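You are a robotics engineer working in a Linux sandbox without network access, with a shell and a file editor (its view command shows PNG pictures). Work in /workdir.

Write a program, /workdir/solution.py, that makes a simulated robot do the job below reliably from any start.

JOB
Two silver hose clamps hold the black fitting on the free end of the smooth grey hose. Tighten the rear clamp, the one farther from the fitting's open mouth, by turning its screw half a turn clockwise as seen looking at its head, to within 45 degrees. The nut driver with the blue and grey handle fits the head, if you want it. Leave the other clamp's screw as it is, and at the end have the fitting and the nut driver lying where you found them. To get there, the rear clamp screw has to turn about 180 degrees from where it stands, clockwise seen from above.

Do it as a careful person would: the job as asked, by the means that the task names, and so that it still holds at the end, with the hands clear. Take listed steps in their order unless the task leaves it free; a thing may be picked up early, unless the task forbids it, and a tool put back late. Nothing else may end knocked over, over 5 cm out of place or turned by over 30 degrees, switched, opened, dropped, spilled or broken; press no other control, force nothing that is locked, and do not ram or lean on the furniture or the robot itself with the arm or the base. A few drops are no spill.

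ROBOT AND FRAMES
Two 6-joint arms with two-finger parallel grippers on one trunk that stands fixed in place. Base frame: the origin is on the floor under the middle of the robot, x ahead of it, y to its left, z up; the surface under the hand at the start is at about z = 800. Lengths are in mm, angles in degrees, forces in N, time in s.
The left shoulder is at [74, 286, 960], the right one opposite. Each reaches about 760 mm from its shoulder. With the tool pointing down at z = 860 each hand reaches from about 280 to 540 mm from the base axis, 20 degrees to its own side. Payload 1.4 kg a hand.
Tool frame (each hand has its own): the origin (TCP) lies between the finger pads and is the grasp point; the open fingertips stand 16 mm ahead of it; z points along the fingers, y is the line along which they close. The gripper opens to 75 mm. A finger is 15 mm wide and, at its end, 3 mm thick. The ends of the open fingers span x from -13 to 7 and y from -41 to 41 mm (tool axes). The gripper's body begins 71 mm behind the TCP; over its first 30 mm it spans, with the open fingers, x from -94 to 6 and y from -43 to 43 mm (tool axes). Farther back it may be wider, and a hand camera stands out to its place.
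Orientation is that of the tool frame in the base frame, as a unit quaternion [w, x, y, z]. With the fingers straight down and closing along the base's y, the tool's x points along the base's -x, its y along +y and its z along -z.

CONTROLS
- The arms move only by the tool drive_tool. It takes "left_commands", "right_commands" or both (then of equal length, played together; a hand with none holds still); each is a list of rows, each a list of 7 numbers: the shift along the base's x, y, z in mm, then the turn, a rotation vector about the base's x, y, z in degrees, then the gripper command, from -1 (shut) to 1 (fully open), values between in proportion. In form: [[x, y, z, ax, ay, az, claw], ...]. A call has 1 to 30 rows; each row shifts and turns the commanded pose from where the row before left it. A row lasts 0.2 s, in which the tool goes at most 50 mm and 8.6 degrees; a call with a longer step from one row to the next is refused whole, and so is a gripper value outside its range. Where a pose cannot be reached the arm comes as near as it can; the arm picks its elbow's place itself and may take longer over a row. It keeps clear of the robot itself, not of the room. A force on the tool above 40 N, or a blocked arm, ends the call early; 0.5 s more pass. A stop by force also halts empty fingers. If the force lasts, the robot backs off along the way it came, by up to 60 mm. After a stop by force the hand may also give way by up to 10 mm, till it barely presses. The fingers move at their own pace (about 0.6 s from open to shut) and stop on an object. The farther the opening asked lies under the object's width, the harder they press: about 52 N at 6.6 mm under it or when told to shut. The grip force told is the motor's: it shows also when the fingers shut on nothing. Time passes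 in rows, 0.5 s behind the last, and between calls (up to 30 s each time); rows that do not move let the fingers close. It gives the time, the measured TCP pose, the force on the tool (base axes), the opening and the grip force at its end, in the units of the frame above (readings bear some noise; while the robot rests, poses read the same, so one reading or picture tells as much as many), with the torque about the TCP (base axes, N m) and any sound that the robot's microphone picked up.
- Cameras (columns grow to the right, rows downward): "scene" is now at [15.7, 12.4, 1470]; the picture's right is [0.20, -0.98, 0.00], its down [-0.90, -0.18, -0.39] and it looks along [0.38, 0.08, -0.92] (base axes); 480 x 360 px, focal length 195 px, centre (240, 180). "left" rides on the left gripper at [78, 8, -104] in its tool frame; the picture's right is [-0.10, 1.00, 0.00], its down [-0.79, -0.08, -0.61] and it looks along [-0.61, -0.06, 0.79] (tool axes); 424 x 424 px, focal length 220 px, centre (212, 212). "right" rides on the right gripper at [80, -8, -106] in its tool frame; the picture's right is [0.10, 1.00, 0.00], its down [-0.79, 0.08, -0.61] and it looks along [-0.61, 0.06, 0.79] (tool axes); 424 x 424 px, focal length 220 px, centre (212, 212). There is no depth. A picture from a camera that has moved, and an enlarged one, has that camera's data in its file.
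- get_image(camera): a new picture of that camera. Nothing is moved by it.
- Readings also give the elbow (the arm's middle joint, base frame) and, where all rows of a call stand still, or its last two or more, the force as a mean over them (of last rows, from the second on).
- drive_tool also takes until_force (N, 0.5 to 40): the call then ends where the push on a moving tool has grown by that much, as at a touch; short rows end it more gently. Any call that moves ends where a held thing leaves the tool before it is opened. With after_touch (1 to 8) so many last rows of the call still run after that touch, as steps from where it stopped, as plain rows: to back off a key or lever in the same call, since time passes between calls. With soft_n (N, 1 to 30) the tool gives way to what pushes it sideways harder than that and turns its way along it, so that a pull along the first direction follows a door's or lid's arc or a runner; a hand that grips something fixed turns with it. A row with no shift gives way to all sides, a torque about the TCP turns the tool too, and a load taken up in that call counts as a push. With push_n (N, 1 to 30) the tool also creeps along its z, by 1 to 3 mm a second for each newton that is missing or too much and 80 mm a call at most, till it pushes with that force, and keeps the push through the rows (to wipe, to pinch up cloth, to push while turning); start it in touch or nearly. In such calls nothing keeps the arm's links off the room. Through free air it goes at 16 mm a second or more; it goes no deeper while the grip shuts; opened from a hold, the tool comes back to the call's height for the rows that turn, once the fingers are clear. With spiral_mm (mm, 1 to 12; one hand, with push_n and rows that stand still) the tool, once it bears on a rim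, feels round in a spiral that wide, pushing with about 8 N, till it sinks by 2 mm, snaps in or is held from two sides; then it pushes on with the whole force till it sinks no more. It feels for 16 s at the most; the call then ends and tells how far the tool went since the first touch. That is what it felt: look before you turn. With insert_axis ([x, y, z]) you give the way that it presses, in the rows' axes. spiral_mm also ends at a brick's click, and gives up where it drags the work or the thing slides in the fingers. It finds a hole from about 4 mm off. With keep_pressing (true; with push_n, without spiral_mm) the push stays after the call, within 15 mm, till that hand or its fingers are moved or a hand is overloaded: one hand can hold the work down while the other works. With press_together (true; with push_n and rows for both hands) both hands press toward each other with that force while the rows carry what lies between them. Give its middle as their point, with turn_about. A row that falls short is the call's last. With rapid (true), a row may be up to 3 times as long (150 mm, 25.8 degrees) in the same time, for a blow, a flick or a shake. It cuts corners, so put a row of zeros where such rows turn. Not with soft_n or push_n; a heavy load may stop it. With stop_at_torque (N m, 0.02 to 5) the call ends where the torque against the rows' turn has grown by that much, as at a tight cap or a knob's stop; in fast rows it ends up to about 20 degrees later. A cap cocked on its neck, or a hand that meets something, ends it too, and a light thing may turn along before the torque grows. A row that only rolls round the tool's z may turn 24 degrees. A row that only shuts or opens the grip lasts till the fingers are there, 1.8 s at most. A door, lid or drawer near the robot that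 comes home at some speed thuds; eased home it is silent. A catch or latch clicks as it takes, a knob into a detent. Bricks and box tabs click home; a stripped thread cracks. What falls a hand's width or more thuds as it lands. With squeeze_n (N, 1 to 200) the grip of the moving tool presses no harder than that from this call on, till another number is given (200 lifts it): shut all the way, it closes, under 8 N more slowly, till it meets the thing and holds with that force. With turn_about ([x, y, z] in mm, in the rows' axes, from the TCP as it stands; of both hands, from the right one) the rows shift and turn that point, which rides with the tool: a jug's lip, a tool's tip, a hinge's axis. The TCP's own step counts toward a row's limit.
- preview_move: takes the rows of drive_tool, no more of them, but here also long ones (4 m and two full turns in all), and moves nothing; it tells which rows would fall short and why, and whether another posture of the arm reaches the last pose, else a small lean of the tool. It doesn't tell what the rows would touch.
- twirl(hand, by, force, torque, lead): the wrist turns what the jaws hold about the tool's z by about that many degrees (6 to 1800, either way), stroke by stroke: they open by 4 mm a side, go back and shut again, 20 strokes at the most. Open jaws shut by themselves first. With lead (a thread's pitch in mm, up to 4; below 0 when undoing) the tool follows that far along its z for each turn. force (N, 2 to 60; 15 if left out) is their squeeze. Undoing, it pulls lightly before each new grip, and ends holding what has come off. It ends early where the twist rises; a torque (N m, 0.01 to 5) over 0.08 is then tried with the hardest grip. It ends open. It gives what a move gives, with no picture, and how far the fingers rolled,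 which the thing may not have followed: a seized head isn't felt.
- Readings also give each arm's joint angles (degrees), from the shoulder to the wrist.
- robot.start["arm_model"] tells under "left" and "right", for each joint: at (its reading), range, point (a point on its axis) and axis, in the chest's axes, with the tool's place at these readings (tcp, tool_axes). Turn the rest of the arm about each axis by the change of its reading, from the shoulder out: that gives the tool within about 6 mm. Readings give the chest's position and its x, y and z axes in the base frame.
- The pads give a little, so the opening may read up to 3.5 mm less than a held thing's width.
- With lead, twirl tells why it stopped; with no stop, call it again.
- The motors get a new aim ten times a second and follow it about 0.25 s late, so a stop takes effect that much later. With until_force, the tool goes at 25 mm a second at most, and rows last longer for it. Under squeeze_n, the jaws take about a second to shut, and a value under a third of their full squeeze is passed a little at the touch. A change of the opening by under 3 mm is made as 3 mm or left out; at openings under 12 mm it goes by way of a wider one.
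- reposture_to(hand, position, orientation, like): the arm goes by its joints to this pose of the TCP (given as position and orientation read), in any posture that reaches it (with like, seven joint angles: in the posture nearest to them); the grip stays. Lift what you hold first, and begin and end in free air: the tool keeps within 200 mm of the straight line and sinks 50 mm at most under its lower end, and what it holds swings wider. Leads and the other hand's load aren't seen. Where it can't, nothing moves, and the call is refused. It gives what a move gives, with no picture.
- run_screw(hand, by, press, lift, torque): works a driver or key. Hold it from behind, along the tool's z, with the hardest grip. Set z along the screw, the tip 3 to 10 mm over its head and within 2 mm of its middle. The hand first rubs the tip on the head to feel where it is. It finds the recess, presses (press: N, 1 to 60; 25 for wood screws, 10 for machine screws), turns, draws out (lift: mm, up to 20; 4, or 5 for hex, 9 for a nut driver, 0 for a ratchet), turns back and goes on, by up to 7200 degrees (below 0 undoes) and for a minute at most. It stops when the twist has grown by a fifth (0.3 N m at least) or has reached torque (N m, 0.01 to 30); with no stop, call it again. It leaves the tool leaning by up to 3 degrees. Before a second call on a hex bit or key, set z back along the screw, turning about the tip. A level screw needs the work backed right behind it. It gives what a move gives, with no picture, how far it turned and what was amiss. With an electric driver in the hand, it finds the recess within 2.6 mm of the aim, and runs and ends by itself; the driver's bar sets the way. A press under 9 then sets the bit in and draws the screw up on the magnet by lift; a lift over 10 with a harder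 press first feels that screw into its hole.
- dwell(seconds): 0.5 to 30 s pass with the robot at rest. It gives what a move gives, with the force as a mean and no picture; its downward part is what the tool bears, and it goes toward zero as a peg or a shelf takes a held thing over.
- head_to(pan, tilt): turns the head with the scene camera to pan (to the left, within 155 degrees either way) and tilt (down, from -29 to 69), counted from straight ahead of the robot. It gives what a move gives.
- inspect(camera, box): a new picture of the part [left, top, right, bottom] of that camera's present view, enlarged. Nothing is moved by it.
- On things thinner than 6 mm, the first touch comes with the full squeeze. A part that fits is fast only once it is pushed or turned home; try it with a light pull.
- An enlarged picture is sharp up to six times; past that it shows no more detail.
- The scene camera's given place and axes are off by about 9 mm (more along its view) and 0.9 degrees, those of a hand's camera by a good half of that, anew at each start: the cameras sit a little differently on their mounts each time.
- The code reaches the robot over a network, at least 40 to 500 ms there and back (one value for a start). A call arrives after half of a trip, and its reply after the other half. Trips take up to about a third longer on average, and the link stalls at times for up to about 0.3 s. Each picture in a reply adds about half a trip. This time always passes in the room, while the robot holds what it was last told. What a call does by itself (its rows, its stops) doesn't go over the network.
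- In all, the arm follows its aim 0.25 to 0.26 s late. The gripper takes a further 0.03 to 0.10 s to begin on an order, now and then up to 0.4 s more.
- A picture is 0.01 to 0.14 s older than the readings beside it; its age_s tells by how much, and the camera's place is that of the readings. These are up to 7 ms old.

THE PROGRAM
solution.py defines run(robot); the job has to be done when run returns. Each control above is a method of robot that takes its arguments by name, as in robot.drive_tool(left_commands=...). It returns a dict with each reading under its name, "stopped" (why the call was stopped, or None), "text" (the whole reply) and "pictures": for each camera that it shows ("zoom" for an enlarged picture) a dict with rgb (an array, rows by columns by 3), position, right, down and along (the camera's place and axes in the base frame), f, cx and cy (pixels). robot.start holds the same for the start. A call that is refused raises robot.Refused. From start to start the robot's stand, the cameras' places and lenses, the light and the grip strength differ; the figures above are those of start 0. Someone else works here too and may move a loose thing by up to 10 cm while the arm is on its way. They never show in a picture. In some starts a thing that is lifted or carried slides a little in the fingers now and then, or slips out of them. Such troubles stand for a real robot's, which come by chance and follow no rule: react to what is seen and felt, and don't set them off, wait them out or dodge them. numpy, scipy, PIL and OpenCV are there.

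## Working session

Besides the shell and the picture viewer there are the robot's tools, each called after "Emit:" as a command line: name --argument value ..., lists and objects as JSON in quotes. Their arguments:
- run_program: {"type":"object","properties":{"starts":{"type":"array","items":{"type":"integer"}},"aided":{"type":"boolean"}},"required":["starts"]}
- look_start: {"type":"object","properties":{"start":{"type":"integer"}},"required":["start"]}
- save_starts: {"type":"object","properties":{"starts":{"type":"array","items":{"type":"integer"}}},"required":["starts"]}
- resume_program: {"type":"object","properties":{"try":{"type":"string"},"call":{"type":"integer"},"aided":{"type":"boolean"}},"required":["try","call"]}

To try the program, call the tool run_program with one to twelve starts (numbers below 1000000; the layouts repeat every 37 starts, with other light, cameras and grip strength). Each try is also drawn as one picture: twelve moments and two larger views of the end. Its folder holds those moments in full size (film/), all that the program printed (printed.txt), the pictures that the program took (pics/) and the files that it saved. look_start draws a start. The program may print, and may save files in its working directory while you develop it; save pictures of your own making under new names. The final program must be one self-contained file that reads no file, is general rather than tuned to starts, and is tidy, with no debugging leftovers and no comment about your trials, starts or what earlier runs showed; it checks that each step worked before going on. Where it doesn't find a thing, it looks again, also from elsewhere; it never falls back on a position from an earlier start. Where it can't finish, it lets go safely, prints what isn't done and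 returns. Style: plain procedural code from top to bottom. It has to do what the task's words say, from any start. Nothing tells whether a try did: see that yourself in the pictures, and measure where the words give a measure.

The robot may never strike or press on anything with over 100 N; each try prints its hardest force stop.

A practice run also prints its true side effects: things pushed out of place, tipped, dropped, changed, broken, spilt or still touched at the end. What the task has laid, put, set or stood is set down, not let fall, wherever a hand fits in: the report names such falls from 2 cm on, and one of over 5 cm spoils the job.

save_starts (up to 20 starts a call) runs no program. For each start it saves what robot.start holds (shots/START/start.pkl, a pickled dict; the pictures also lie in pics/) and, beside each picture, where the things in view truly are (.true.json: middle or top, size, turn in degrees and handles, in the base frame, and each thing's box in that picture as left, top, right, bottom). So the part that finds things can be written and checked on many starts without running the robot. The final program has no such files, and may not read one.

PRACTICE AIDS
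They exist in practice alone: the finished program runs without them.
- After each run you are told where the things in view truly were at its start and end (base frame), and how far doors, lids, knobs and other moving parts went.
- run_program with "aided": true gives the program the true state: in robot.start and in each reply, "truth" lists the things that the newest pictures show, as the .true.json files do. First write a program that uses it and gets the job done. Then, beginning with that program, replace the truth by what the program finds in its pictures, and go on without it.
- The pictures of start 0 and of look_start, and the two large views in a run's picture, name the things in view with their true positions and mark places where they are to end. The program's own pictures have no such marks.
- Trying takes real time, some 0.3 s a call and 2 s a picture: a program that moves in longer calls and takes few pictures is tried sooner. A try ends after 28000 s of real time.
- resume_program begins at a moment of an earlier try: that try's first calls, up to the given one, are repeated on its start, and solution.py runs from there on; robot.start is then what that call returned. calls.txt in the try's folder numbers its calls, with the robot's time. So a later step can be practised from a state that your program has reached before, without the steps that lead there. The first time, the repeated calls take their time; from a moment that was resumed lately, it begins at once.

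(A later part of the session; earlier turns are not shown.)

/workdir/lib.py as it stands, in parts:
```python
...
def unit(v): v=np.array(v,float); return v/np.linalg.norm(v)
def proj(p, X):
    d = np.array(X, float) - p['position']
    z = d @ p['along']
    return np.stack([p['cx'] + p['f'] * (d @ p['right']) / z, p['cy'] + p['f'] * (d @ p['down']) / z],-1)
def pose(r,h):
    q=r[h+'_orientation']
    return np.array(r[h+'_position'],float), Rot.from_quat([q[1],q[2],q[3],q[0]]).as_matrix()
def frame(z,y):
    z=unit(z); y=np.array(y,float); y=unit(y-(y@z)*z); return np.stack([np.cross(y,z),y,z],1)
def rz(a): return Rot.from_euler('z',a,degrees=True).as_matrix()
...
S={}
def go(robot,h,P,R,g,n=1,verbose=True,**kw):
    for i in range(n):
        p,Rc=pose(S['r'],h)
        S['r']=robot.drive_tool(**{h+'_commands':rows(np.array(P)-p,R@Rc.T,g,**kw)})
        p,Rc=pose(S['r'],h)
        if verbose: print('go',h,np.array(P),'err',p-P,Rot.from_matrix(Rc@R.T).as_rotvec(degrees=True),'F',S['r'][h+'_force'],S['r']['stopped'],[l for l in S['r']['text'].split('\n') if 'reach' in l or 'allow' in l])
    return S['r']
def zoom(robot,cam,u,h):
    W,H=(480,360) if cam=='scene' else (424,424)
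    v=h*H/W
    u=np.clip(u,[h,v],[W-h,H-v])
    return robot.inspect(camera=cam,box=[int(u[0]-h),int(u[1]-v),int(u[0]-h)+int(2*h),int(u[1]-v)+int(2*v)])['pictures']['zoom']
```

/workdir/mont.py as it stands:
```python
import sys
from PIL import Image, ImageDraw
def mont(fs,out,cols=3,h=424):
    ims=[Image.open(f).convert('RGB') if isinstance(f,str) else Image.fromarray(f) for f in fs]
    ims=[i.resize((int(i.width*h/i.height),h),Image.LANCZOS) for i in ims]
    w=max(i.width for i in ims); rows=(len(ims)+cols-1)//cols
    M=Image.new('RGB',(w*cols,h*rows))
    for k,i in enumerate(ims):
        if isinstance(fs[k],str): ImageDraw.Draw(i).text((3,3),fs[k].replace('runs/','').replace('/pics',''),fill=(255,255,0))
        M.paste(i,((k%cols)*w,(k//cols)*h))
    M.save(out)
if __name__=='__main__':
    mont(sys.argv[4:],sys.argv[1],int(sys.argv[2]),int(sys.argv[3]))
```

View /tmp/m.png

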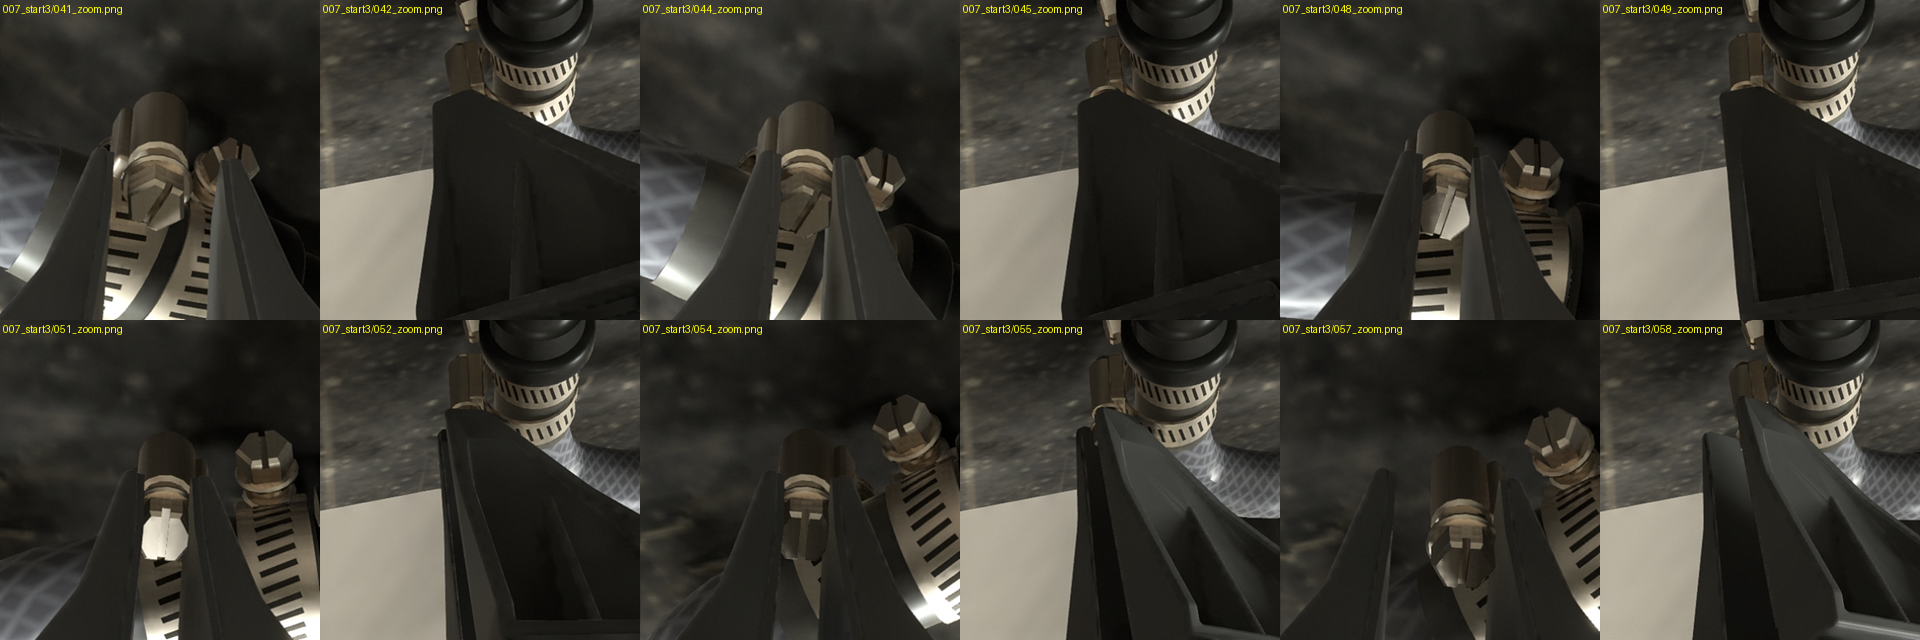

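```bash
cd /workdir; cat > body.py <<'E'
def rep(tag,r):
    S['r']=r
    p,R=pose(r,'right')
    print(tag.ljust(14),r['t'],p-S['p0'],Rot.from_matrix(R@S['R0'].T).as_rotvec(degrees=True),'F',r['right_force'],r['right_moment'],r['right_joint angles'])
def run(robot):
    S['r']=robot.start
    T = {t['name']: t for t in robot.start['truth']}
    s=np.array(T['rear clamp screw']['pivot']); a=unit(T['rear clamp screw']['axis'])
    R=frame(a,[0,1,0]); S['p0']=s-a*50; S['R0']=R
    go(robot,'right',S['p0'],R,-0.6,n=1)
    d=lambda rows: robot.drive_tool(right_commands=rows)
    Z=[0,0,0,0,0,0,-0.6]
    rep('arr',S['r'])
    for k in range(2): rep('dwell2',robot.dwell(seconds=2))
    for k in range(4): rep('zero',d([Z]))
    for k in range(8): rep('z+1',d([[0,0,1,0,0,0,-.6]]))
    for k in range(12): rep('z-1',d([[0,0,-1,0,0,0,-.6]]))
    rep('z+4',d([[0,0,4,0,0,0,-.6]]))
    for k in range(5): rep('x+1',d([[1,0,0,0,0,0,-.6]]))
    for k in range(5): rep('x-1',d([[-1,0,0,0,0,0,-.6]]))
    for k in range(5): rep('y+1',d([[0,1,0,0,0,0,-.6]]))
    for k in range(5): rep('y-1',d([[0,-1,0,0,0,0,-.6]]))
    for k in range(2):
        rep('z+20',d([[0,0,5,0,0,0,-.6]]*4))
        rep('zero',d([Z]))
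        rep('z-20',d([[0,0,-5,0,0,0,-.6]]*4))
        rep('zero',d([Z]))
    rep('shut',d([[0,0,0,0,0,0,-1]]))
    rep('open',d([Z]))
    rep('dwell',robot.dwell(seconds=10))
E
cat lib.py body.py > solution.py
```

```text
(no output)
```

Emit:
run_program --starts '[3]' --aided true

```text
start 3: the program ran to its end; ended at 63 s after 59 calls; force stops 0; side effects: none; picture: runs/008_start3/film.png
truly, at the start (base frame, mm): rear clamp screw middle [415.0, -102.0, 835.0], turned to 0.0 degrees (shut 0.0, open 1980.0); front clamp screw middle [419.0, -93.0, 808.0], turned to 0.0 degrees (shut 0.0, open 720.0); cam adapter middle [428.0, -81.0, 816.0], turned -174.0 degrees; nut driver middle [350.0, 312.0, 816.0], turned 90.0 degrees; outlet hose middle [549.0, -120.0, 851.0]; gauge coupler first cam lever middle [509.0, 341.0, 818.0], turned to 0.0 degrees (shut 0.0, open 125.0); gauge coupler middle [532.0, 390.0, 827.0], turned -177.0 degrees; test valve lever middle [516.0, 415.0, 845.0], turned to 0.0 degrees (shut 0.0, open 90.0); timber offcut middle [640.0, -164.0, 818.0], turned 90.0 degrees
truly, at the end (base frame, mm): rear clamp screw middle [415.0, -102.0, 835.0], turned to 0.0 degrees (shut 0.0, open 1980.0); cam adapter middle [428.0, -81.0, 816.0], turned -174.0 degrees; front clamp screw middle [419.0, -93.0, 808.0], turned to 0.0 degrees (shut 0.0, open 720.0); outlet hose middle [549.0, -120.0, 851.0]; timber offcut middle [640.0, -164.0, 818.0], turned 90.0 degrees; nut driver middle [350.0, 312.0, 816.0], turned 90.0 degrees; gauge coupler first cam lever middle [509.0, 341.0, 818.0], turned to 0.0 degrees (shut 0.0, open 125.0); gauge coupler middle [532.0, 390.0, 827.0], turned -177.0 degrees; test valve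 lever middle [516.0, 415.0, 845.0], turned to 0.0 degrees (shut 0.0, open 90.0)
truly, parts that move: rear clamp screw turns from 0 (shut) to 1980 (open) degrees: 0 at the start, 0 to 0 on the way, 0 at the end; front clamp screw turns from 0 (shut) to 720 (open) degrees: 0 at the start, 0 to 0 on the way, 0 at the end; gauge coupler first cam lever turns from 0 (shut) to 125 (open) degrees: 0 at the start, 0 to 0 on the way, 0 at the end; test valve lever turns from 0 (shut) to 90 (open) degrees: 0 at the start, 0 to 0 on the way, 0 at the end
           36.8 [0.19 3.62 1.59] [0.49 0.02 0.25] F [-5.1, -5.6, -1.3] [0.04, -0.01, 0.03] [33.6, 44.0, 0.0, 64.8, 73.5, 103.9, 34.4]
y+1            37.6 [0.39 3.72 1.69] [0.62 0.03 0.25] F [-3.7, -2.8, -0.3] [0.08, -0.02, 0.04] [33.6, 44.0, 0.0, 64.8, 73.4, 103.9, 34.4]
y-1            38.3 [1.09 3.42 2.09] [ 0.62 -0.1   0.15] F [4.0, 3.0, 1.2] [0.01, 0.05, 0.0] [33.5, 43.9, 0.0, 64.9, 73.3, 103.9, 34.3]
y-1            39.1 [0.79 3.72 1.89] [ 0.62 -0.09  0.27] F [2.1, 0.4, 1.1] [0.01, 0.04, 0.03] [33.6, 43.9, 0.0, 64.9, 73.3, 103.9, 34.4]
y-1            39.9 [-0.51  1.72 -0.31] [0.38 0.24 0.1 ] F [5.8, 4.6, 0.5] [0.03, 0.04, 0.0] [33.4, 43.9, 0.0, 65.5, 73.1, 103.9, 34.3]
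y-1            40.6 [-0.31  1.52 -0.71] [ 0.39  0.22 -0.01] F [2.0, 1.7, 0.4] [-0.01, 0.04, -0.01] [33.4, 43.9, 0.0, 65.5, 73.1, 103.9, 34.3]
y-1            41.4 [-0.61  1.12 -1.41] [ 0.28  0.22 -0.02] F [3.4, 1.1, 1.3] [0.06, 0.05, -0.03] [33.4, 43.9, 0.0, 65.7, 73.0, 103.9, 34.3]
z+20           42.7 [-2.11  0.32 14.39] [-0.19  0.94  0.1 ] F [-0.8, -0.3, -3.1] [0.06, -0.02, 0.01] [33.4, 44.0, 0.0, 62.1, 77.2, 103.9, 34.3]
zero           43.5 [-2.01  0.32 14.39] [-0.19  0.94  0.1 ] F [-0.1, 0.3, -1.0] [0.06, -0.01, 0.0] [33.4, 44.0, 0.0, 62.1, 77.2, 103.9, 34.3]
z-20           44.8 [-1.31  2.22 -0.31] [0.38 0.25 0.21] F [6.6, 5.5, 0.5] [-0.02, 0.07, 0.06] [33.6, 43.9, 0.0, 65.6, 73.1, 103.9, 34.3]
zero           45.6 [-1.41  1.62 -1.01] [0.27 0.35 0.08] F [2.1, 1.9, 0.3] [-0.02, 0.05, 0.0] [33.5, 43.9, 0.0, 65.7, 73.1, 103.9, 34.3]
z+20           46.9 [-3.31  0.02 12.49] [-0.19  1.05  0.09] F [-0.6, -0.1, -1.8] [0.02, -0.01, 0.02] [33.4, 43.9, 0.0, 62.8, 76.9, 103.9, 34.3]
zero           47.7 [-3.31  0.12 12.49] [-0.19  1.05  0.09] F [0.2, 1.2, -1.2] [0.04, -0.06, 0.0] [33.4, 43.9, 0.0, 62.8, 76.8, 103.9, 34.3]
z-20           49.0 [-1.31  0.52 -1.71] [0.16 0.35 0.07] F [3.4, 1.6, -0.3] [0.04, 0.03, -0.02] [33.4, 43.8, 0.0, 66.0, 72.9, 103.9, 34.3]
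zero           49.8 [-1.41  0.52 -1.71] [0.16 0.35 0.07] F [2.3, 2.9, 0.3] [-0.02, 0.01, -0.01] [33.4, 43.8, 0.0, 66.0, 72.9, 103.9, 34.3]
shut           50.8 [-1.41  0.52 -1.71] [0.16 0.35 0.07] F [3.7, 2.1, 0.4] [0.03, 0.04, 0.0] [33.4, 43.8, 0.0, 66.0, 73.0, 103.9, 34.3]
open           52.1 [-1.81  0.72 -1.81] [0.15 0.48 0.18] F [-0.6, -0.1, 0.9] [0.01, 0.0, -0.01] [33.4, 43.9, 0.0, 65.9, 73.0, 103.9, 34.3]
dwell          62.7 [-1.81  0.72 -1.81] [0.15 0.48 0.18] F [0.2, 0.0, 0.1] [0.0, -0.03, 0.06] [33.4, 43.9, 0.0, 65.9, 73.0, 103.9, 34.3]
```

```bash
cd /workdir; cat runs/008_start3/printed.txt
```

```text
go right [409.01 -90.52 886.41] err [ 0.49 -0.78  2.89] [0.74 0.13 0.13] F [-6.4, -4.9, -1.4] None ["right joints allow a turn about the tool's z of: [80.0, -160.0]"]
arr            2.1 [ 0.49 -0.78  2.89] [0.74 0.13 0.13] F [-6.4, -4.9, -1.4] [0.1, 0.04, 0.01] [33.0, 43.3, 0.0, 65.7, 73.1, 103.5, 33.7]
dwell2         4.7 [ 0.69 -0.58  2.89] [0.85 0.13 0.14] F [-3.8, -2.3, -0.5] [0.06, 0.05, 0.0] [33.0, 43.3, 0.0, 65.7, 73.0, 103.5, 33.7]
dwell2         7.2 [ 0.79 -0.48  2.89] [0.85 0.13 0.14] F [-3.9, -4.2, -1.2] [0.05, 0.0, 0.02] [33.0, 43.3, 0.0, 65.7, 73.0, 103.5, 33.7]
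zero           8.0 [ 0.79 -0.48  2.89] [0.85 0.13 0.14] F [-4.7, -3.1, -0.3] [0.07, 0.0, 0.03] [33.0, 43.3, 0.0, 65.7, 73.0, 103.5, 33.7]
zero           8.8 [ 0.79 -0.48  2.89] [0.85 0.13 0.14] F [-4.0, -3.5, -1.4] [0.05, 0.02, 0.05] [33.0, 43.3, 0.0, 65.7, 73.0, 103.5, 33.7]
zero           9.5 [ 0.79 -0.38  2.89] [0.85 0.13 0.14] F [-4.4, -3.4, 0.1] [0.07, -0.01, -0.02] [33.0, 43.3, 0.0, 65.7, 73.0, 103.5, 33.7]
zero           10.3 [ 0.79 -0.38  2.89] [0.85 0.13 0.14] F [-2.6, -2.8, -0.8] [0.08, -0.03, 0.05] [33.0, 43.3, 0.0, 65.7, 73.0, 103.5, 33.7]
z+1            11.0 [ 0.49 -0.58  3.39] [0.74 0.13 0.13] F [-4.0, -3.6, -1.0] [0.04, -0.01, 0.06] [33.0, 43.3, 0.0, 65.5, 73.2, 103.5, 33.7]
z+1            11.8 [ 0.39 -0.68  3.99] [0.73 0.25 0.23] F [-5.0, -4.0, -1.2] [0.03, 0.0, 0.03] [33.0, 43.3, 0.0, 65.4, 73.5, 103.5, 33.7]
z+1            12.5 [ 0.69 -0.38  4.99] [0.74 0.13 0.13] F [-4.9, -3.5, -0.2] [0.05, -0.03, 0.02] [33.0, 43.3, 0.0, 65.2, 73.7, 103.5, 33.7]
z+1            13.3 [-0.31 -0.58  5.29] [0.62 0.37 0.21] F [-5.9, -4.9, -1.8] [0.06, -0.04, 0.03] [33.1, 43.3, 0.0, 65.1, 73.9, 103.5, 33.8]
z+1            14.0 [ 0.39 -0.28  6.39] [0.62 0.13 0.13] F [1.4, 1.2, 0.1] [0.05, 0.1, 0.05] [33.1, 43.3, 0.0, 64.9, 74.0, 103.8, 33.9]
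z+1            14.8 [-0.31 -0.18  6.49] [0.49 0.14 0.23] F [-2.8, -2.2, -0.1] [0.0, 0.05, 0.0] [33.2, 43.3, 0.0, 64.9, 74.1, 103.8, 34.0]
z+1            15.6 [0.29 0.12 7.19] [0.62 0.01 0.14] F [-3.3, -3.2, -1.2] [0.08, 0.02, 0.03] [33.2, 43.3, 0.0, 64.7, 74.2, 103.8, 34.0]
z+1            16.3 [0.69 0.42 8.09] [0.62 0.01 0.14] F [2.4, 1.8, -0.2] [0.02, 0.0, 0.01] [33.2, 43.3, 0.0, 64.6, 74.3, 103.8, 34.0]
z-1            17.1 [0.59 0.62 7.69] [0.62 0.01 0.14] F [-5.1, -3.2, -0.2] [0.05, 0.04, 0.06] [33.2, 43.3, 0.0, 64.5, 74.3, 103.8, 34.0]
z-1            17.8 [0.59 0.52 7.89] [0.62 0.03 0.25] F [-0.9, -1.6, -1.1] [0.02, 0.01, 0.04] [33.2, 43.3, 0.0, 64.5, 74.3, 103.8, 34.0]
z-1            18.6 [0.59 0.72 7.79] [ 0.62 -0.1   0.15] F [2.5, 2.0, 0.3] [0.04, 0.05, 0.02] [33.3, 43.3, 0.0, 64.6, 74.2, 103.8, 34.0]
z-1            19.3 [0.29 0.82 6.69] [ 0.62 -0.1   0.15] F [5.9, 4.2, 1.5] [0.01, 0.1, 0.03] [33.3, 43.3, 0.0, 64.9, 73.9, 103.8, 34.1]
z-1            20.1 [0.39 0.62 6.29] [ 0.62 -0.1   0.15] F [2.2, 0.6, 0.9] [0.02, 0.09, 0.02] [33.3, 43.3, 0.0, 64.9, 73.8, 103.8, 34.0]
z-1            20.9 [-0.11 -0.08  4.19] [0.5  0.01 0.13] F [5.2, 2.8, 2.0] [-0.01, 0.07, 0.01] [33.2, 43.3, 0.0, 65.5, 73.4, 103.8, 34.0]
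z-1            21.6 [-0.91 -0.48  2.49] [0.51 0.13 0.12] F [2.1, 1.4, 1.9] [0.03, 0.04, 0.02] [33.2, 43.3, 0.0, 65.9, 73.2, 103.8, 34.0]
z-1            22.4 [-0.81 -0.28  2.29] [0.51 0.13 0.12] F [0.3, -0.4, 1.0] [0.01, 0.07, -0.02] [33.2, 43.3, 0.0, 65.9, 73.2, 103.8, 34.1]
z-1            23.1 [-0.11 -0.18  1.49] [0.51 0.02 0.13] F [1.7, 1.2, 1.2] [0.01, 0.05, 0.0] [33.2, 43.3, 0.0, 66.1, 72.8, 103.9, 34.0]
z-1            23.9 [-0.31  0.12  0.59] [0.51 0.02 0.13] F [1.9, 0.9, 0.6] [0.01, 0.05, 0.02] [33.2, 43.3, 0.0, 66.3, 72.6, 103.9, 34.0]
z-1            24.6 [-0.41  0.02 -0.51] [0.51 0.02 0.13] F [1.7, 0.4, 0.3] [0.05, 0.07, 0.0] [33.2, 43.3, 0.0, 66.5, 72.4, 103.9, 34.1]
z-1            25.5 [-0.21  0.42 -0.51] [ 0.49 -0.1   0.15] F [4.3, 2.9, 1.9] [0.02, 0.07, 0.02] [33.3, 43.3, 0.0, 66.5, 72.3, 103.9, 34.1]
z+4            26.2 [-1.21 -0.38 -0.31] [0.5  0.14 0.23] F [-4.2, -3.2, -1.6] [0.02, 0.0, 0.03] [33.3, 43.3, 0.0, 66.5, 72.6, 103.9, 34.1]
x+1            27.0 [-0.11 -0.28  0.59] [0.62 0.01 0.14] F [-2.7, -2.0, -0.7] [0.06, 0.01, 0.01] [33.2, 43.3, 0.0, 66.3, 72.6, 103.9, 34.0]
x+1            27.8 [2.09 0.72 2.19] [ 0.74 -0.34  0.07] F [-5.4, -3.5, -1.1] [0.06, 0.01, 0.0] [33.1, 43.5, 0.0, 65.5, 72.9, 103.9, 34.0]
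x+1            28.5 [2.09 0.82 2.69] [ 0.63 -0.34  0.06] F [-5.2, -3.1, -1.1] [0.06, -0.04, 0.0] [33.1, 43.5, 0.0, 65.4, 73.0, 103.9, 34.0]
x+1            29.3 [3.09 1.12 2.09] [ 0.74 -0.34  0.07] F [-4.6, -2.5, -1.0] [0.07, 0.0, -0.06] [33.1, 43.7, 0.0, 65.0, 73.0, 103.9, 34.0]
x+1            30.0 [3.99 1.72 3.09] [ 0.74 -0.34  0.07] F [-4.6, -2.4, -1.0] [0.05, 0.01, -0.03] [33.1, 44.0, 0.0, 64.4, 73.4, 103.9, 34.0]
x-1            30.8 [4.09 1.62 3.09] [ 0.75 -0.35 -0.04] F [-3.9, -2.5, 0.0] [0.06, 0.0, -0.05] [33.1, 44.0, 0.0, 64.4, 73.3, 103.9, 34.0]
x-1            31.5 [4.09 1.82 3.19] [ 0.74 -0.45  0.08] F [0.5, 0.7, 0.8] [0.03, 0.03, 0.02] [33.1, 44.0, 0.0, 64.4, 73.3, 103.9, 34.0]
x-1            32.3 [3.09 1.62 2.29] [ 0.63 -0.34  0.06] F [2.2, 0.8, 0.9] [0.06, 0.05, 0.01] [33.2, 43.9, 0.0, 64.6, 73.3, 103.9, 34.0]
x-1            33.0 [2.99 1.52 2.19] [ 0.73 -0.21  0.17] F [1.8, 0.3, 1.3] [0.01, 0.0, -0.01] [33.2, 44.0, 0.0, 64.6, 73.3, 103.9, 34.0]
x-1            33.8 [0.49 1.22 0.29] [0.38 0.12 0.11] F [3.4, 1.7, -0.1] [0.04, 0.03, 0.02] [33.3, 43.9, 0.0, 65.3, 73.2, 103.9, 34.1]
y+1            34.6 [0.39 1.12 0.19] [0.38 0.12 0.11] F [2.5, 0.7, 1.4] [0.05, 0.06, 0.01] [33.3, 43.9, 0.0, 65.3, 73.2, 103.9, 34.1]
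y+1            35.3 [-0.51  1.92 -0.11] [0.38 0.25 0.21] F [1.1, 0.1, 0.9] [0.01, 0.05, 0.05] [33.5, 43.9, 0.0, 65.4, 73.2, 103.9, 34.2]
y+1            36.1 [-0.61  1.92 -0.11] [0.38 0.25 0.21] F [-2.6, -2.6, -1.1] [0.02, 0.03, 0.05] [33.5, 43.9, 0.0, 65.3, 73.3, 103.9, 34.2]
y+1            36.8 [0.19 3.62 1.59] [0.49 0.02 0.25] F [-5.1, -5.6, -1.3] [0.04, -0.01, 0.03] [33.6, 44.0, 0.0, 64.8, 73.5, 103.9, 34.4]
y+1            37.6 [0.39 3.72 1.69] [0.62 0.03 0.25] F [-3.7, -2.8, -0.3] [0.08, -0.02, 0.04] [33.6, 44.0, 0.0, 64.8, 73.4, 103.9, 34.4]
y-1            38.3 [1.09 3.42 2.09] [ 0.62 -0.1   0.15] F [4.0, 3.0, 1.2] [0.01, 0.05, 0.0] [33.5, 43.9, 0.0, 64.9, 73.3, 103.9, 34.3]
y-1            39.1 [0.79 3.72 1.89] [ 0.62 -0.09  0.27] F [2.1, 0.4, 1.1] [0.01, 0.04, 0.03] [33.6, 43.9, 0.0, 64.9, 73.3, 103.9, 34.4]
y-1            39.9 [-0.51  1.72 -0.31] [0.38 0.24 0.1 ] F [5.8, 4.6, 0.5] [0.03, 0.04, 0.0] [33.4, 43.9, 0.0, 65.5, 73.1, 103.9, 34.3]
y-1            40.6 [-0.31  1.52 -0.71] [ 0.39  0.22 -0.01] F [2.0, 1.7, 0.4] [-0.01, 0.04, -0.01] [33.4, 43.9, 0.0, 65.5, 73.1, 103.9, 34.3]
y-1            41.4 [-0.61  1.12 -1.41] [ 0.28  0.22 -0.02] F [3.4, 1.1, 1.3] [0.06, 0.05, -0.03] [33.4, 43.9, 0.0, 65.7, 73.0, 103.9, 34.3]
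z+20           42.7 [-2.11  0.32 14.39] [-0.19  0.94  0.1 ] F [-0.8, -0.3, -3.1] [0.06, -0.02, 0.01] [33.4, 44.0, 0.0, 62.1, 77.2, 103.9, 34.3]
zero           43.5 [-2.01  0.32 14.39] [-0.19  0.94  0.1 ] F [-0.1, 0.3, -1.0] [0.06, -0.01, 0.0] [33.4, 44.0, 0.0, 62.1, 77.2, 103.9, 34.3]
z-20           44.8 [-1.31  2.22 -0.31] [0.38 0.25 0.21] F [6.6, 5.5, 0.5] [-0.02, 0.07, 0.06] [33.6, 43.9, 0.0, 65.6, 73.1, 103.9, 34.3]
zero           45.6 [-1.41  1.62 -1.01] [0.27 0.35 0.08] F [2.1, 1.9, 0.3] [-0.02, 0.05, 0.0] [33.5, 43.9, 0.0, 65.7, 73.1, 103.9, 34.3]
z+20           46.9 [-3.31  0.02 12.49] [-0.19  1.05  0.09] F [-0.6, -0.1, -1.8] [0.02, -0.01, 0.02] [33.4, 43.9, 0.0, 62.8, 76.9, 103.9, 34.3]
zero           47.7 [-3.31  0.12 12.49] [-0.19  1.05  0.09] F [0.2, 1.2, -1.2] [0.04, -0.06, 0.0] [33.4, 43.9, 0.0, 62.8, 76.8, 103.9, 34.3]
z-20           49.0 [-1.31  0.52 -1.71] [0.16 0.35 0.07] F [3.4, 1.6, -0.3] [0.04, 0.03, -0.02] [33.4, 43.8, 0.0, 66.0, 72.9, 103.9, 34.3]
zero           49.8 [-1.41  0.52 -1.71] [0.16 0.35 0.07] F [2.3, 2.9, 0.3] [-0.02, 0.01, -0.01] [33.4, 43.8, 0.0, 66.0, 72.9, 103.9, 34.3]
shut           50.8 [-1.41  0.52 -1.71] [0.16 0.35 0.07] F [3.7, 2.1, 0.4] [0.03, 0.04, 0.0] [33.4, 43.8, 0.0, 66.0, 73.0, 103.9, 34.3]
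open           52.1 [-1.81  0.72 -1.81] [0.15 0.48 0.18] F [-0.6, -0.1, 0.9] [0.01, 0.0, -0.01] [33.4, 43.9, 0.0, 65.9, 73.0, 103.9, 34.3]
dwell          62.7 [-1.81  0.72 -1.81] [0.15 0.48 0.18] F [0.2, 0.0, 0.1] [0.0, -0.03, 0.06] [33.4, 43.9, 0.0, 65.9, 73.0, 103.9, 34.3]
```

```bash
cd /workdir; cat > body.py <<'E'
def look(robot):
    z=zoom(robot,'right',[212,190],35)
def rep(r):
    S['r']=r
    print(r['t'],r['right_position'],r['right_force'],r['right_moment'],r['right_width'],r['right_finger_force'],r['right_joint angles'][6],r['stopped'],[(t['name'][:5],t['centre'],t.get('now'),t.get('yaw')) for t in r.get('truth',[]) if t['name'] in('rear clamp screw','cam adapter')])
def run(robot):
    S['r']=robot.dwell(seconds=0.5)
    p,R=pose(S['r'],'right')
    go(robot,'right',p+R@[1,0,3],R,-0.6,n=1)
    look(robot)
    rep(robot.drive_tool(right_commands=[[0,0,0,0,0,0,-1]]*3))
    look(robot)
    p,R=pose(S['r'],'right')
    for k in range(5):
        rep(robot.drive_tool(right_commands=[[0,0,0,*(R[:,2]*4),-1]]*5))
        look(robot)
    rep(robot.drive_tool(right_commands=[[0,0,0,0,0,0,-0.6]]*3))
    look(robot)
E
cat lib.py body.py > solution.py
```

```text
(no output)
```

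Emit:
resume_program --try "006_start3" --call 32 --aided true

```text
start 3: the program ran to its end; ended at 32 s after 17 calls; force stops 0; side effects: none; picture: runs/009_start3/film.png
truly, at the start (base frame, mm): rear clamp screw middle [415.0, -102.0, 835.0], turned to 0.0 degrees (shut 0.0, open 1980.0); front clamp screw middle [419.0, -93.0, 808.0], turned to 0.0 degrees (shut 0.0, open 720.0); cam adapter middle [428.0, -81.0, 816.0], turned -174.0 degrees; nut driver middle [350.0, 312.0, 816.0], turned 90.0 degrees; outlet hose middle [549.0, -120.0, 851.0]; gauge coupler first cam lever middle [509.0, 341.0, 818.0], turned to 0.0 degrees (shut 0.0, open 125.0); gauge coupler middle [532.0, 390.0, 827.0], turned -177.0 degrees; test valve lever middle [516.0, 415.0, 845.0], turned to 0.0 degrees (shut 0.0, open 90.0); timber offcut middle [640.0, -164.0, 818.0], turned 90.0 degrees
truly, at the end (base frame, mm): rear clamp screw middle [415.0, -100.0, 835.0], turned to 74.8 degrees (shut 0.0, open 1980.0); cam adapter middle [429.0, -80.0, 816.0], turned -176.0 degrees; front clamp screw middle [420.0, -91.0, 808.0], turned to 0.0 degrees (shut 0.0, open 720.0); outlet hose middle [549.0, -119.0, 851.0]; pump outlet clamp screw middle [634.0, -56.0, 855.0], turned to 630.0 degrees (shut 0.0, open 720.0); timber offcut middle [640.0, -164.0, 818.0], turned 90.0 degrees; pump wire middle [741.0, -182.0, 824.0]; nut driver middle [350.0, 312.0, 816.0], turned 90.0 degrees
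truly, parts that move: rear clamp screw turns from 0 (shut) to 1980 (open) degrees: 0 at the start, 0 to 74.8 on the way, 74.8 at the end; front clamp screw turns from 0 (shut) to 720 (open) degrees: 0 at the start, 0 to 0 on the way, 0 at the end; gauge coupler first cam lever turns from 0 (shut) to 125 (open) degrees: 0 at the start, 0 to 0 on the way, 0 at the end; test valve lever turns from 0 (shut) to 90 (open) degrees: 0 at the start, 0 to 0 on the way, 0 at the end; pump outlet clamp screw turns from 0 (shut) to 720 (open) degrees: 630 at the start, 630 to 630 on the way, 630 at the end
go right [ 413.92 -103.79  851.63] err [-0.92 -0.21 -0.73] [-0.2   0.3  -0.05] F [0.4, 1.0, 1.5] None ["right joints allow a turn about the tool's z of: [110.0, -30.0]"]
22.6 [412.2, -104.7, 847.9] [1.5, 1.8, 0.5] [-0.03, 0.03, -0.03] 7.3 52.9 5.0 None [('rear ', [414.0, -102.0, 834.0], 0.0, None), ('cam a', [427.0, -80.0, 816.0], None, -173.0)]
24.2 [412.1, -104.9, 846.2] [-1.8, -0.6, 0.7] [0.09, 0.09, 0.07] 7.3 52.8 22.2 None [('rear ', [414.0, -102.0, 833.0], 12.3, None), ('cam a', [428.0, -81.0, 815.0], None, -173.0)]
25.9 [412.4, -104.2, 846.6] [8.0, 4.6, 1.2] [0.08, 0.11, 0.11] 6.6 53.5 40.4 None [('rear ', [414.0, -102.0, 833.0], 17.3, None), ('cam a', [428.0, -81.0, 816.0], None, -174.0)]
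27.6 [412.8, -103.9, 846.4] [5.7, 3.7, 1.4] [0.13, 0.08, 0.14] 6.6 53.0 59.3 None [('rear ', [414.0, -102.0, 833.0], 36.4, None), ('cam a', [428.0, -80.0, 816.0], None, -174.0)]
29.2 [413.0, -103.0, 846.4] [4.5, 3.0, 1.9] [0.17, -0.02, 0.11] 6.6 52.8 78.7 None [('rear ', [415.0, -102.0, 834.0], 55.3, None), ('cam a', [429.0, -80.0, 816.0], None, -175.0)]
30.8 [413.6, -103.1, 846.1] [4.1, 2.2, 1.0] [-0.01, -0.03, 0.11] 6.6 53.4 98.5 None [('rear ', [415.0, -102.0, 834.0], 74.8, None), ('cam a', [429.0, -80.0, 816.0], None, -175.0)]
32.3 [413.5, -103.3, 846.0] [3.5, 2.3, 1.4] [0.01, -0.01, 0.03] 14.5 0.0 98.8 None [('rear ', [415.0, -100.0, 835.0], 74.8, None), ('cam a', [429.0, -80.0, 816.0], None, -176.0)]
```

```bash
cd /workdir; python3 mont.py /tmp/m.png 4 400 $(ls runs/009_start3/pics/*zoom.png | tail -8)
```

```text
(no output)
```

View /tmp/m.png

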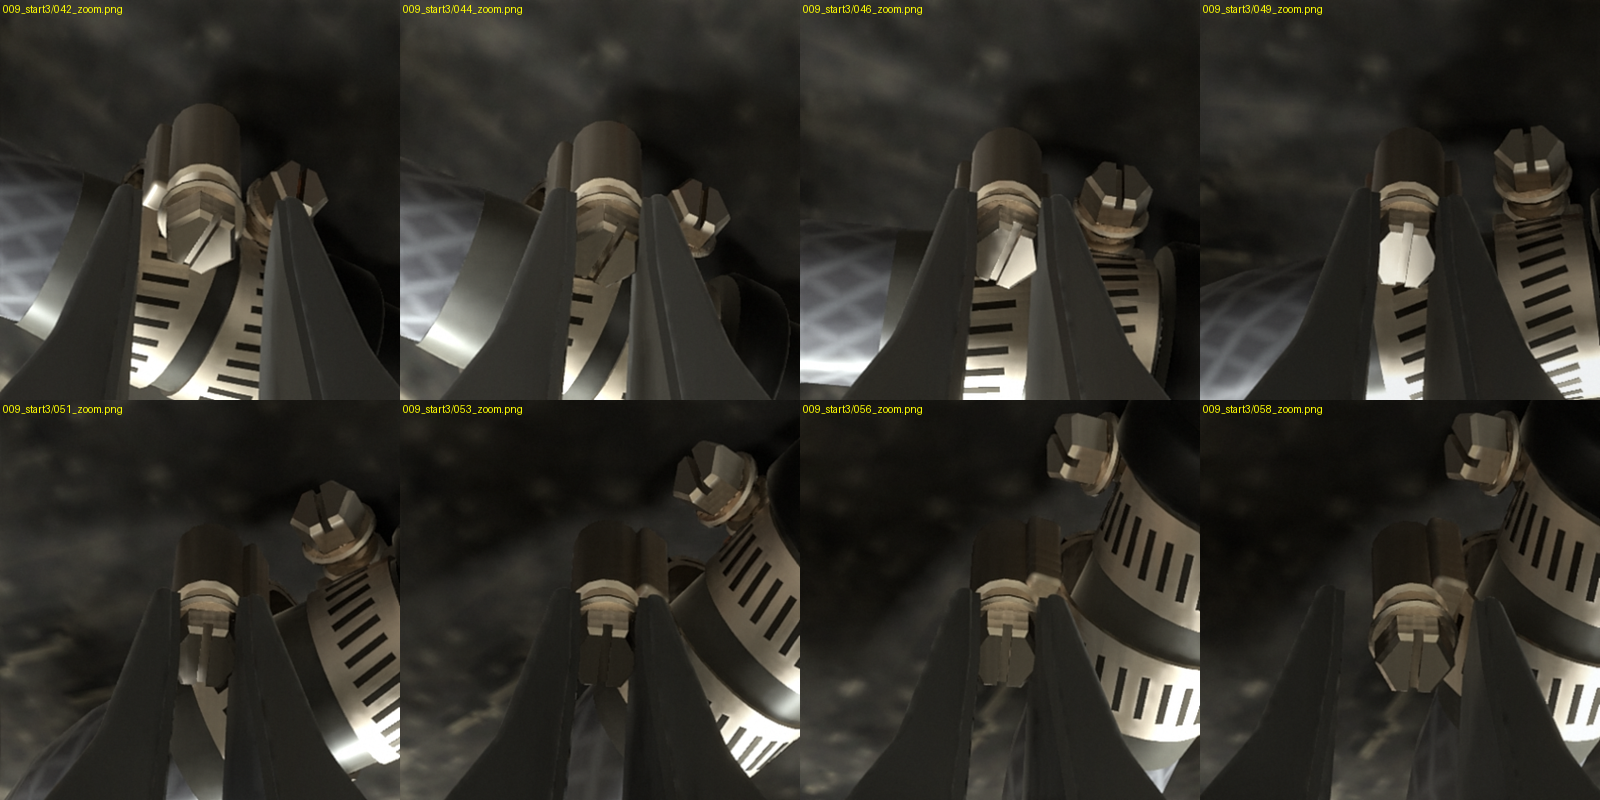

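```bash
cd /workdir; cat > body.py <<'E'
def run(robot):
    S['r']=robot.start
    T = {t['name']: t for t in robot.start['truth']}
    D=[]
    def keep(tag,p):
        D.append((tag,p,{k:v for k,v in S['r'].items() if k not in('pictures','text','arm_model')}))
        return p
    s=np.array(T['cam adapter']['centre'])+[-13.6,-21,22]; a=unit([0.1,-0.23,-0.97])
    down=frame([0,0,-1],[0,1,0])
    pl,Rl=pose(S['r'],'left'); pr,Rr=pose(S['r'],'right')
    n=10
    S['r']=robot.drive_tool(left_commands=[[*((np.array([320,330,1000])-pl)/n),0,0,0,1]]*n,right_commands=[[*((np.array([310,-330,1000])-pr)/n),0,0,0,1]]*n)
    S['r']=robot.head_to(pan=0,tilt=55)
    p=keep('scene',robot.get_image(camera='scene')['pictures']['scene'])
    u=proj(p,s)
    keep('scene3',zoom(robot,'scene',u,80))
    keep('scene6',zoom(robot,'scene',u,40))
    keep('fing75',zoom(robot,'right',[212,200],85))
    go(robot,'right',s+[-10,0,130],down,1,n=1)
    p=keep('high',robot.get_image(camera='right')['pictures']['right'])
    keep('high3',zoom(robot,'right',proj(p,s),53))
    keep('fing75',zoom(robot,'right',[212,200],85))
    R=frame(a,[0,1,0])
    for roll,h,g in ((0,55,1),(-60,35,0),(-30,35,-.3),(30,35,-.6),(60,35,-1)):
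        go(robot,'right',s-a*h,R@rz(roll),g,n=1)
        S['r']=robot.dwell(seconds=.5)
        keep('near%d'%roll,zoom(robot,'right',[212,185],45))
        if g>=0: keep('fing',zoom(robot,'right',[212,200],85))
    pickle.dump((s,D),open('data.pkl','wb'))
E
cat lib.py body.py > solution.py
```

```text
(no output)
```

Emit:
run_program --starts '[0,1,2,3,4,5,6,7,8,9,10,11]' --aided true

```text
start 0: the program ran to its end; ended at 24 s after 27 calls; force stops 0; side effects: none; picture: runs/010_start0/film.png
truly, at the start (base frame, mm): rear clamp screw middle [465.0, -152.0, 835.0], turned to 0.0 degrees (shut 0.0, open 1980.0); cam adapter middle [478.0, -131.0, 816.0], turned -175.0 degrees; outlet hose middle [599.0, -170.0, 851.0]; nut driver middle [400.0, 262.0, 816.0], turned 90.0 degrees; timber offcut middle [690.0, -214.0, 818.0], turned 90.0 degrees; gauge coupler first cam lever middle [559.0, 291.0, 818.0], turned to 0.0 degrees (shut 0.0, open 125.0)
truly, at the end (base frame, mm): rear clamp screw middle [465.0, -152.0, 835.0], turned to 0.0 degrees (shut 0.0, open 1980.0); cam adapter middle [478.0, -131.0, 816.0], turned -175.0 degrees; front clamp screw middle [469.0, -143.0, 808.0], turned to 0.0 degrees (shut 0.0, open 720.0); outlet hose middle [599.0, -170.0, 851.0]; nut driver middle [400.0, 262.0, 816.0], turned 90.0 degrees; pump outlet clamp screw middle [684.0, -106.0, 855.0], turned to 630.0 degrees (shut 0.0, open 720.0); timber offcut middle [690.0, -214.0, 818.0], turned 90.0 degrees; test valve lever middle [566.0, 365.0, 845.0], turned to 0.0 degrees (shut 0.0, open 90.0); gauge coupler first cam lever middle [559.0, 291.0, 818.0], turned to 0.0 degrees (shut 0.0, open 125.0); gauge coupler middle [582.0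, 340.0, 827.0], turned -177.0 degrees; pump wire middle [791.0, -232.0, 824.0]; dust cap first cam lever middle [599.0, 489.0, 818.0], turned to -0.0 degrees (shut 0.0, open 125.0); hose clamp middle [672.0, 410.0, 809.0], turned -170.0 degrees; clamp tray middle [700.0, 415.0, 815.0], turned 90.0 degrees; hose clamp middle [721.0, 367.0, 809.0], turned 100.0 degrees
truly, parts that move: rear clamp screw turns from 0 (shut) to 1980 (open) degrees: 0 at the start, 0 to 0 on the way, 0 at the end; gauge coupler first cam lever turns from 0 (shut) to 125 (open) degrees: 0 at the start, 0 to 0 on the way, 0 at the end; test valve lever turns from 0 (shut) to 90 (open) degrees: 0 at the start, 0 to 0 on the way, 0 at the end; dust cap first cam lever turns from 0 (shut) to 125 (open) degrees: -0 at the start, -0 to -0 on the way, -0 at the end; front clamp screw turns from 0 (shut) to 720 (open) degrees: 0 at the start, 0 to 0 on the way, 0 at the end; pump outlet clamp screw turns from 0 (shut) to 720 (open) degrees: 630 at the start, 630 to 630 on the way, 630 at the end
go right [ 454.4 -152.   968. ] err [-18.7 -18.9   6.8] [ 0.69 -0.69  0.  ] F [-6.6, -3.3, -3.5] None ['right hand out of reach, approached as far as the arm can: row 10 (row 10: joint 4 at its end (1 is at the shoulder); short by 23.0 mm and 0.0 degrees)', "right joints allow a turn about the tool's z of: [100.0, -140.0]"]
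go right [ 458.91 -139.37  891.25] err [-1.11 -0.13  1.45] [-0.07  0.24  0.08] F [-11.3, -6.6, -1.5] None ["right joints allow a turn about the tool's z of: [90.0, -150.0]"]
go right [ 460.91 -143.97  871.89] err [-1.41 -1.43 -9.29] [-0.65  0.53 -0.59] F [3.6, 1.4, -1.1] None ["right joints allow a turn about the tool's z of: [150.0, -90.0]"]
go right [ 460.91 -143.97  871.89] err [1.19 4.47 6.61] [ 0.06 -0.9   0.83] F [5.7, 3.7, 0.6] None ["right joints allow a turn about the tool's z of: [120.0, -120.0]"]
go right [ 460.91 -143.97  871.89] err [-2.61 -1.63 -7.09] [-0.42  0.97  0.04] F [-3.7, -2.1, -0.8] None ["right joints allow a turn about the tool's z of: [60.0, -180.0]"]
go right [ 460.91 -143.97  871.89] err [1.29 2.67 0.11] [-0.19 -0.17  0.12] F [9.2, 4.0, 0.0] None ["right joints allow a turn about the tool's z of: [30.0, -210.0]"]

start 1: the program ran to its end; ended at 23 s after 27 calls; force stops 0; side effects: none; picture: runs/010_start1/film.png
truly, at the start (base frame, mm): rear clamp screw middle [365.0, -102.0, 835.0], turned to 0.0 degrees (shut 0.0, open 1980.0); cam adapter middle [378.0, -81.0, 816.0], turned -174.0 degrees; front clamp screw middle [369.0, -93.0, 808.0], turned to 0.0 degrees (shut 0.0, open 720.0); outlet hose middle [499.0, -120.0, 851.0]; timber offcut middle [590.0, -164.0, 818.0], turned 90.0 degrees; nut driver middle [300.0, 312.0, 816.0], turned 90.0 degrees; gauge coupler first cam lever middle [459.0, 341.0, 818.0], turned to 0.0 degrees (shut 0.0, open 125.0); gauge coupler second cam lever middle [510.0, 343.0, 818.0], turned to 0.0 degrees (shut 0.0, open 125.0); gauge coupler middle [482.0, 390.0, 827.0], turned -177.0 degrees; pump wire middle [691.0, -182.0, 824.0]
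truly, at the end (base frame, mm): rear clamp screw middle [365.0, -102.0, 835.0], turned to 0.0 degrees (shut 0.0, open 1980.0); cam adapter middle [378.0, -81.0, 816.0], turned -174.0 degrees; front clamp screw middle [369.0, -93.0, 808.0], turned to 0.0 degrees (shut 0.0, open 720.0); outlet hose middle [499.0, -120.0, 851.0]; nut driver middle [300.0, 312.0, 816.0], turned 90.0 degrees; pump outlet clamp screw middle [584.0, -56.0, 855.0], turned to 630.0 degrees (shut 0.0, open 720.0); gauge coupler first cam lever middle [459.0, 341.0, 818.0], turned to 0.0 degrees (shut 0.0, open 125.0); timber offcut middle [590.0, -164.0, 818.0], turned 90.0 degrees; gauge coupler middle [482.0, 390.0, 827.0], turned -177.0 degrees; gauge coupler second cam lever middle [510.0, 343.0, 818.0], turned to 0.0 degrees (shut 0.0, open 125.0); pump wire middle [691.0, -182.0, 824.0]; dust cap middle [475.0, 551.0, 818.0], turned -10.0 degrees; hose clamp middle [572.0, 461.0, 809.0], turned -170.0 degrees; hose clamp middle [621.0, 417.0, 809.0], turned 100.0 degrees; clamp tray middle [600.0, 465.0, 815.0], turned 90.0 degrees; strainer bowl middle [728.0, 405.0, 875.0], turned 90.0 degrees
truly, parts that move: rear clamp screw turns from 0 (shut) to 1980 (open) degrees: 0 at the start, 0 to 0 on the way, 0 at the end; front clamp screw turns from 0 (shut) to 720 (open) degrees: 0 at the start, 0 to 0 on the way, 0 at the end; gauge coupler first cam lever turns from 0 (shut) to 125 (open) degrees: 0 at the start, 0 to 0 on the way, 0 at the end; gauge coupler second cam lever turns from 0 (shut) to 125 (open) degrees: 0 at the start, 0 to 0 on the way, 0 at the end; pump outlet clamp screw turns from 0 (shut) to 720 (open) degrees: 630 at the start, 630 to 630 on the way, 630 at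 the end
go right [ 354.4 -102.   968. ] err [-0.1 -7.4  2.5] [ 0.11  0.23 -1.03] F [-7.3, -5.9, -3.4] None ["right joints allow a turn about the tool's z of: [90.0, -150.0]"]
go right [358.91 -89.37 891.25] err [1.09 2.07 4.35] [ 0.64  0.33 -0.13] F [-1.6, -3.2, 0.4] None ["right joints allow a turn about the tool's z of: [80.0, -160.0]"]
go right [360.91 -93.97 871.89] err [ 0.49  0.97 -2.59] [ 0.26 -0.84 -0.8 ] F [0.7, -0.2, 0.2] None ["right joints allow a turn about the tool's z of: [140.0, -100.0]"]
go right [360.91 -93.97 871.89] err [-2.31 -0.33 -3.79] [-0.46  0.59  1.47] F [-5.2, -4.4, -0.6] None ["right joints allow a turn about the tool's z of: [110.0, -130.0]"]
go right [360.91 -93.97 871.89] err [-0.71  1.07 -4.59] [-0.31  0.43 -0.26] F [2.8, 2.5, 0.1] None ["right joints allow a turn about the tool's z of: [50.0, -190.0]"]
go right [360.91 -93.97 871.89] err [ 1.79 -0.03  0.91] [-0.05 -0.01 -0.25] F [5.5, 5.4, -0.3] None ["right joints allow a turn about the tool's z of: [20.0, -220.0]"]

start 2: the program ran to its end; ended at 26 s after 27 calls; force stops 0; side effects: none; picture: runs/010_start2/film.png
truly, at the start (base frame, mm): rear clamp screw middle [415.0, -152.0, 835.0], turned to 0.0 degrees (shut 0.0, open 1980.0); front clamp screw middle [419.0, -143.0, 808.0], turned to 0.0 degrees (shut 0.0, open 720.0); cam adapter middle [428.0, -131.0, 816.0], turned -175.0 degrees; outlet hose middle [549.0, -170.0, 851.0]; nut driver middle [350.0, 262.0, 816.0], turned 90.0 degrees; timber offcut middle [640.0, -214.0, 818.0], turned 90.0 degrees; gauge coupler first cam lever middle [509.0, 291.0, 818.0], turned to 0.0 degrees (shut 0.0, open 125.0); gauge coupler middle [532.0, 340.0, 827.0], turned -177.0 degrees; test valve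 lever middle [516.0, 365.0, 845.0], turned to 0.0 degrees (shut 0.0, open 90.0)
truly, at the end (base frame, mm): rear clamp screw middle [415.0, -152.0, 835.0], turned to 0.0 degrees (shut 0.0, open 1980.0); cam adapter middle [428.0, -131.0, 816.0], turned -175.0 degrees; front clamp screw middle [419.0, -143.0, 808.0], turned to 0.0 degrees (shut 0.0, open 720.0); outlet hose middle [549.0, -170.0, 851.0]; nut driver middle [350.0, 262.0, 816.0], turned 90.0 degrees; pump outlet clamp screw middle [634.0, -106.0, 855.0], turned to 630.0 degrees (shut 0.0, open 720.0); timber offcut middle [640.0, -214.0, 818.0], turned 90.0 degrees; test valve lever middle [516.0, 365.0, 845.0], turned to 0.0 degrees (shut 0.0, open 90.0); gauge coupler middle [532.0, 340.0, 827.0], turned -177.0 degrees; dust cap second cam lever middle [499.0, 498.0, 818.0], turned to -0.0 degrees (shut 0.0, open 125.0); dust cap middle [525.0, 501.0, 818.0], turned -10.0 degrees; dust cap first cam lever middle [549.0, 489.0, 818.0], turned to -0.0 degrees (shut 0.0, open 125.0); pump wire middle [741.0, -232.0, 824.0]; clamp tray middle [650.0, 415.0, 815.0], turned 90.0 degrees; hose clamp middle [671.0, 367.0, 809.0], turned 100.0 degrees; worn rubber gasket middle [605.0, 550.0, 802.0], turned 90.0 degrees
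truly, parts that move: rear clamp screw turns from 0 (shut) to 1980 (open) degrees: 0 at the start, 0 to 0 on the way, 0 at the end; front clamp screw turns from 0 (shut) to 720 (open) degrees: 0 at the start, 0 to 0 on the way, 0 at the end; gauge coupler first cam lever turns from 0 (shut) to 125 (open) degrees: 0 at the start, 0 to 0 on the way, 0 at the end; test valve lever turns from 0 (shut) to 90 (open) degrees: 0 at the start, 0 to 0 on the way, 0 at the end; dust cap second cam lever turns from 0 (shut) to 125 (open) degrees: -0 at the start, -0 to -0 on the way, -0 at the end; dust cap first cam lever turns from 0 (shut) to 125 (open) degrees: -0 at the start, -0 to -0 on the way, -0 at the end; pump outlet clamp screw turns from 0 (shut) to 720 (open) degrees: 630 at the start, 630 to 630 on the way, 630 at the end
go right [ 404.4 -152.   968. ] err [-1.  -0.4  4.8] [ 0.8  -0.57  0.  ] F [-1.3, -0.9, -0.8] None ["right joints allow a turn about the tool's z of: [100.0, -140.0]"]
go right [ 408.91 -139.37  891.25] err [1.49 0.77 4.05] [-0.06 -0.25 -0.21] F [-0.1, -0.8, 1.5] None ["right joints allow a turn about the tool's z of: [90.0, -150.0]"]
go right [ 410.91 -143.97  871.89] err [ 0.69  0.07 -5.09] [-0.55 -0.11  0.06] F [3.0, 1.3, 0.5] None ["right joints allow a turn about the tool's z of: [150.0, -90.0]"]
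go right [ 410.91 -143.97  871.89] err [-3.31 -0.03 -6.19] [-0.39  0.39  0.65] F [1.1, 0.9, -1.2] None ["right joints allow a turn about the tool's z of: [120.0, -120.0]"]
go right [ 410.91 -143.97  871.89] err [-0.01  0.17  0.71] [-0.27  0.21  0.03] F [4.6, 3.1, 0.5] None ["right joints allow a turn about the tool's z of: [60.0, -180.0]"]
go right [ 410.91 -143.97  871.89] err [ 0.59  1.77 -0.09] [-0.18 -0.18  0.02] F [0.1, 0.1, 0.0] None ["right joints allow a turn about the tool's z of: [30.0, -210.0]"]

start 3: the program ran to its end; ended at 23 s after 27 calls; force stops 0; side effects: none; picture: runs/010_start3/film.png
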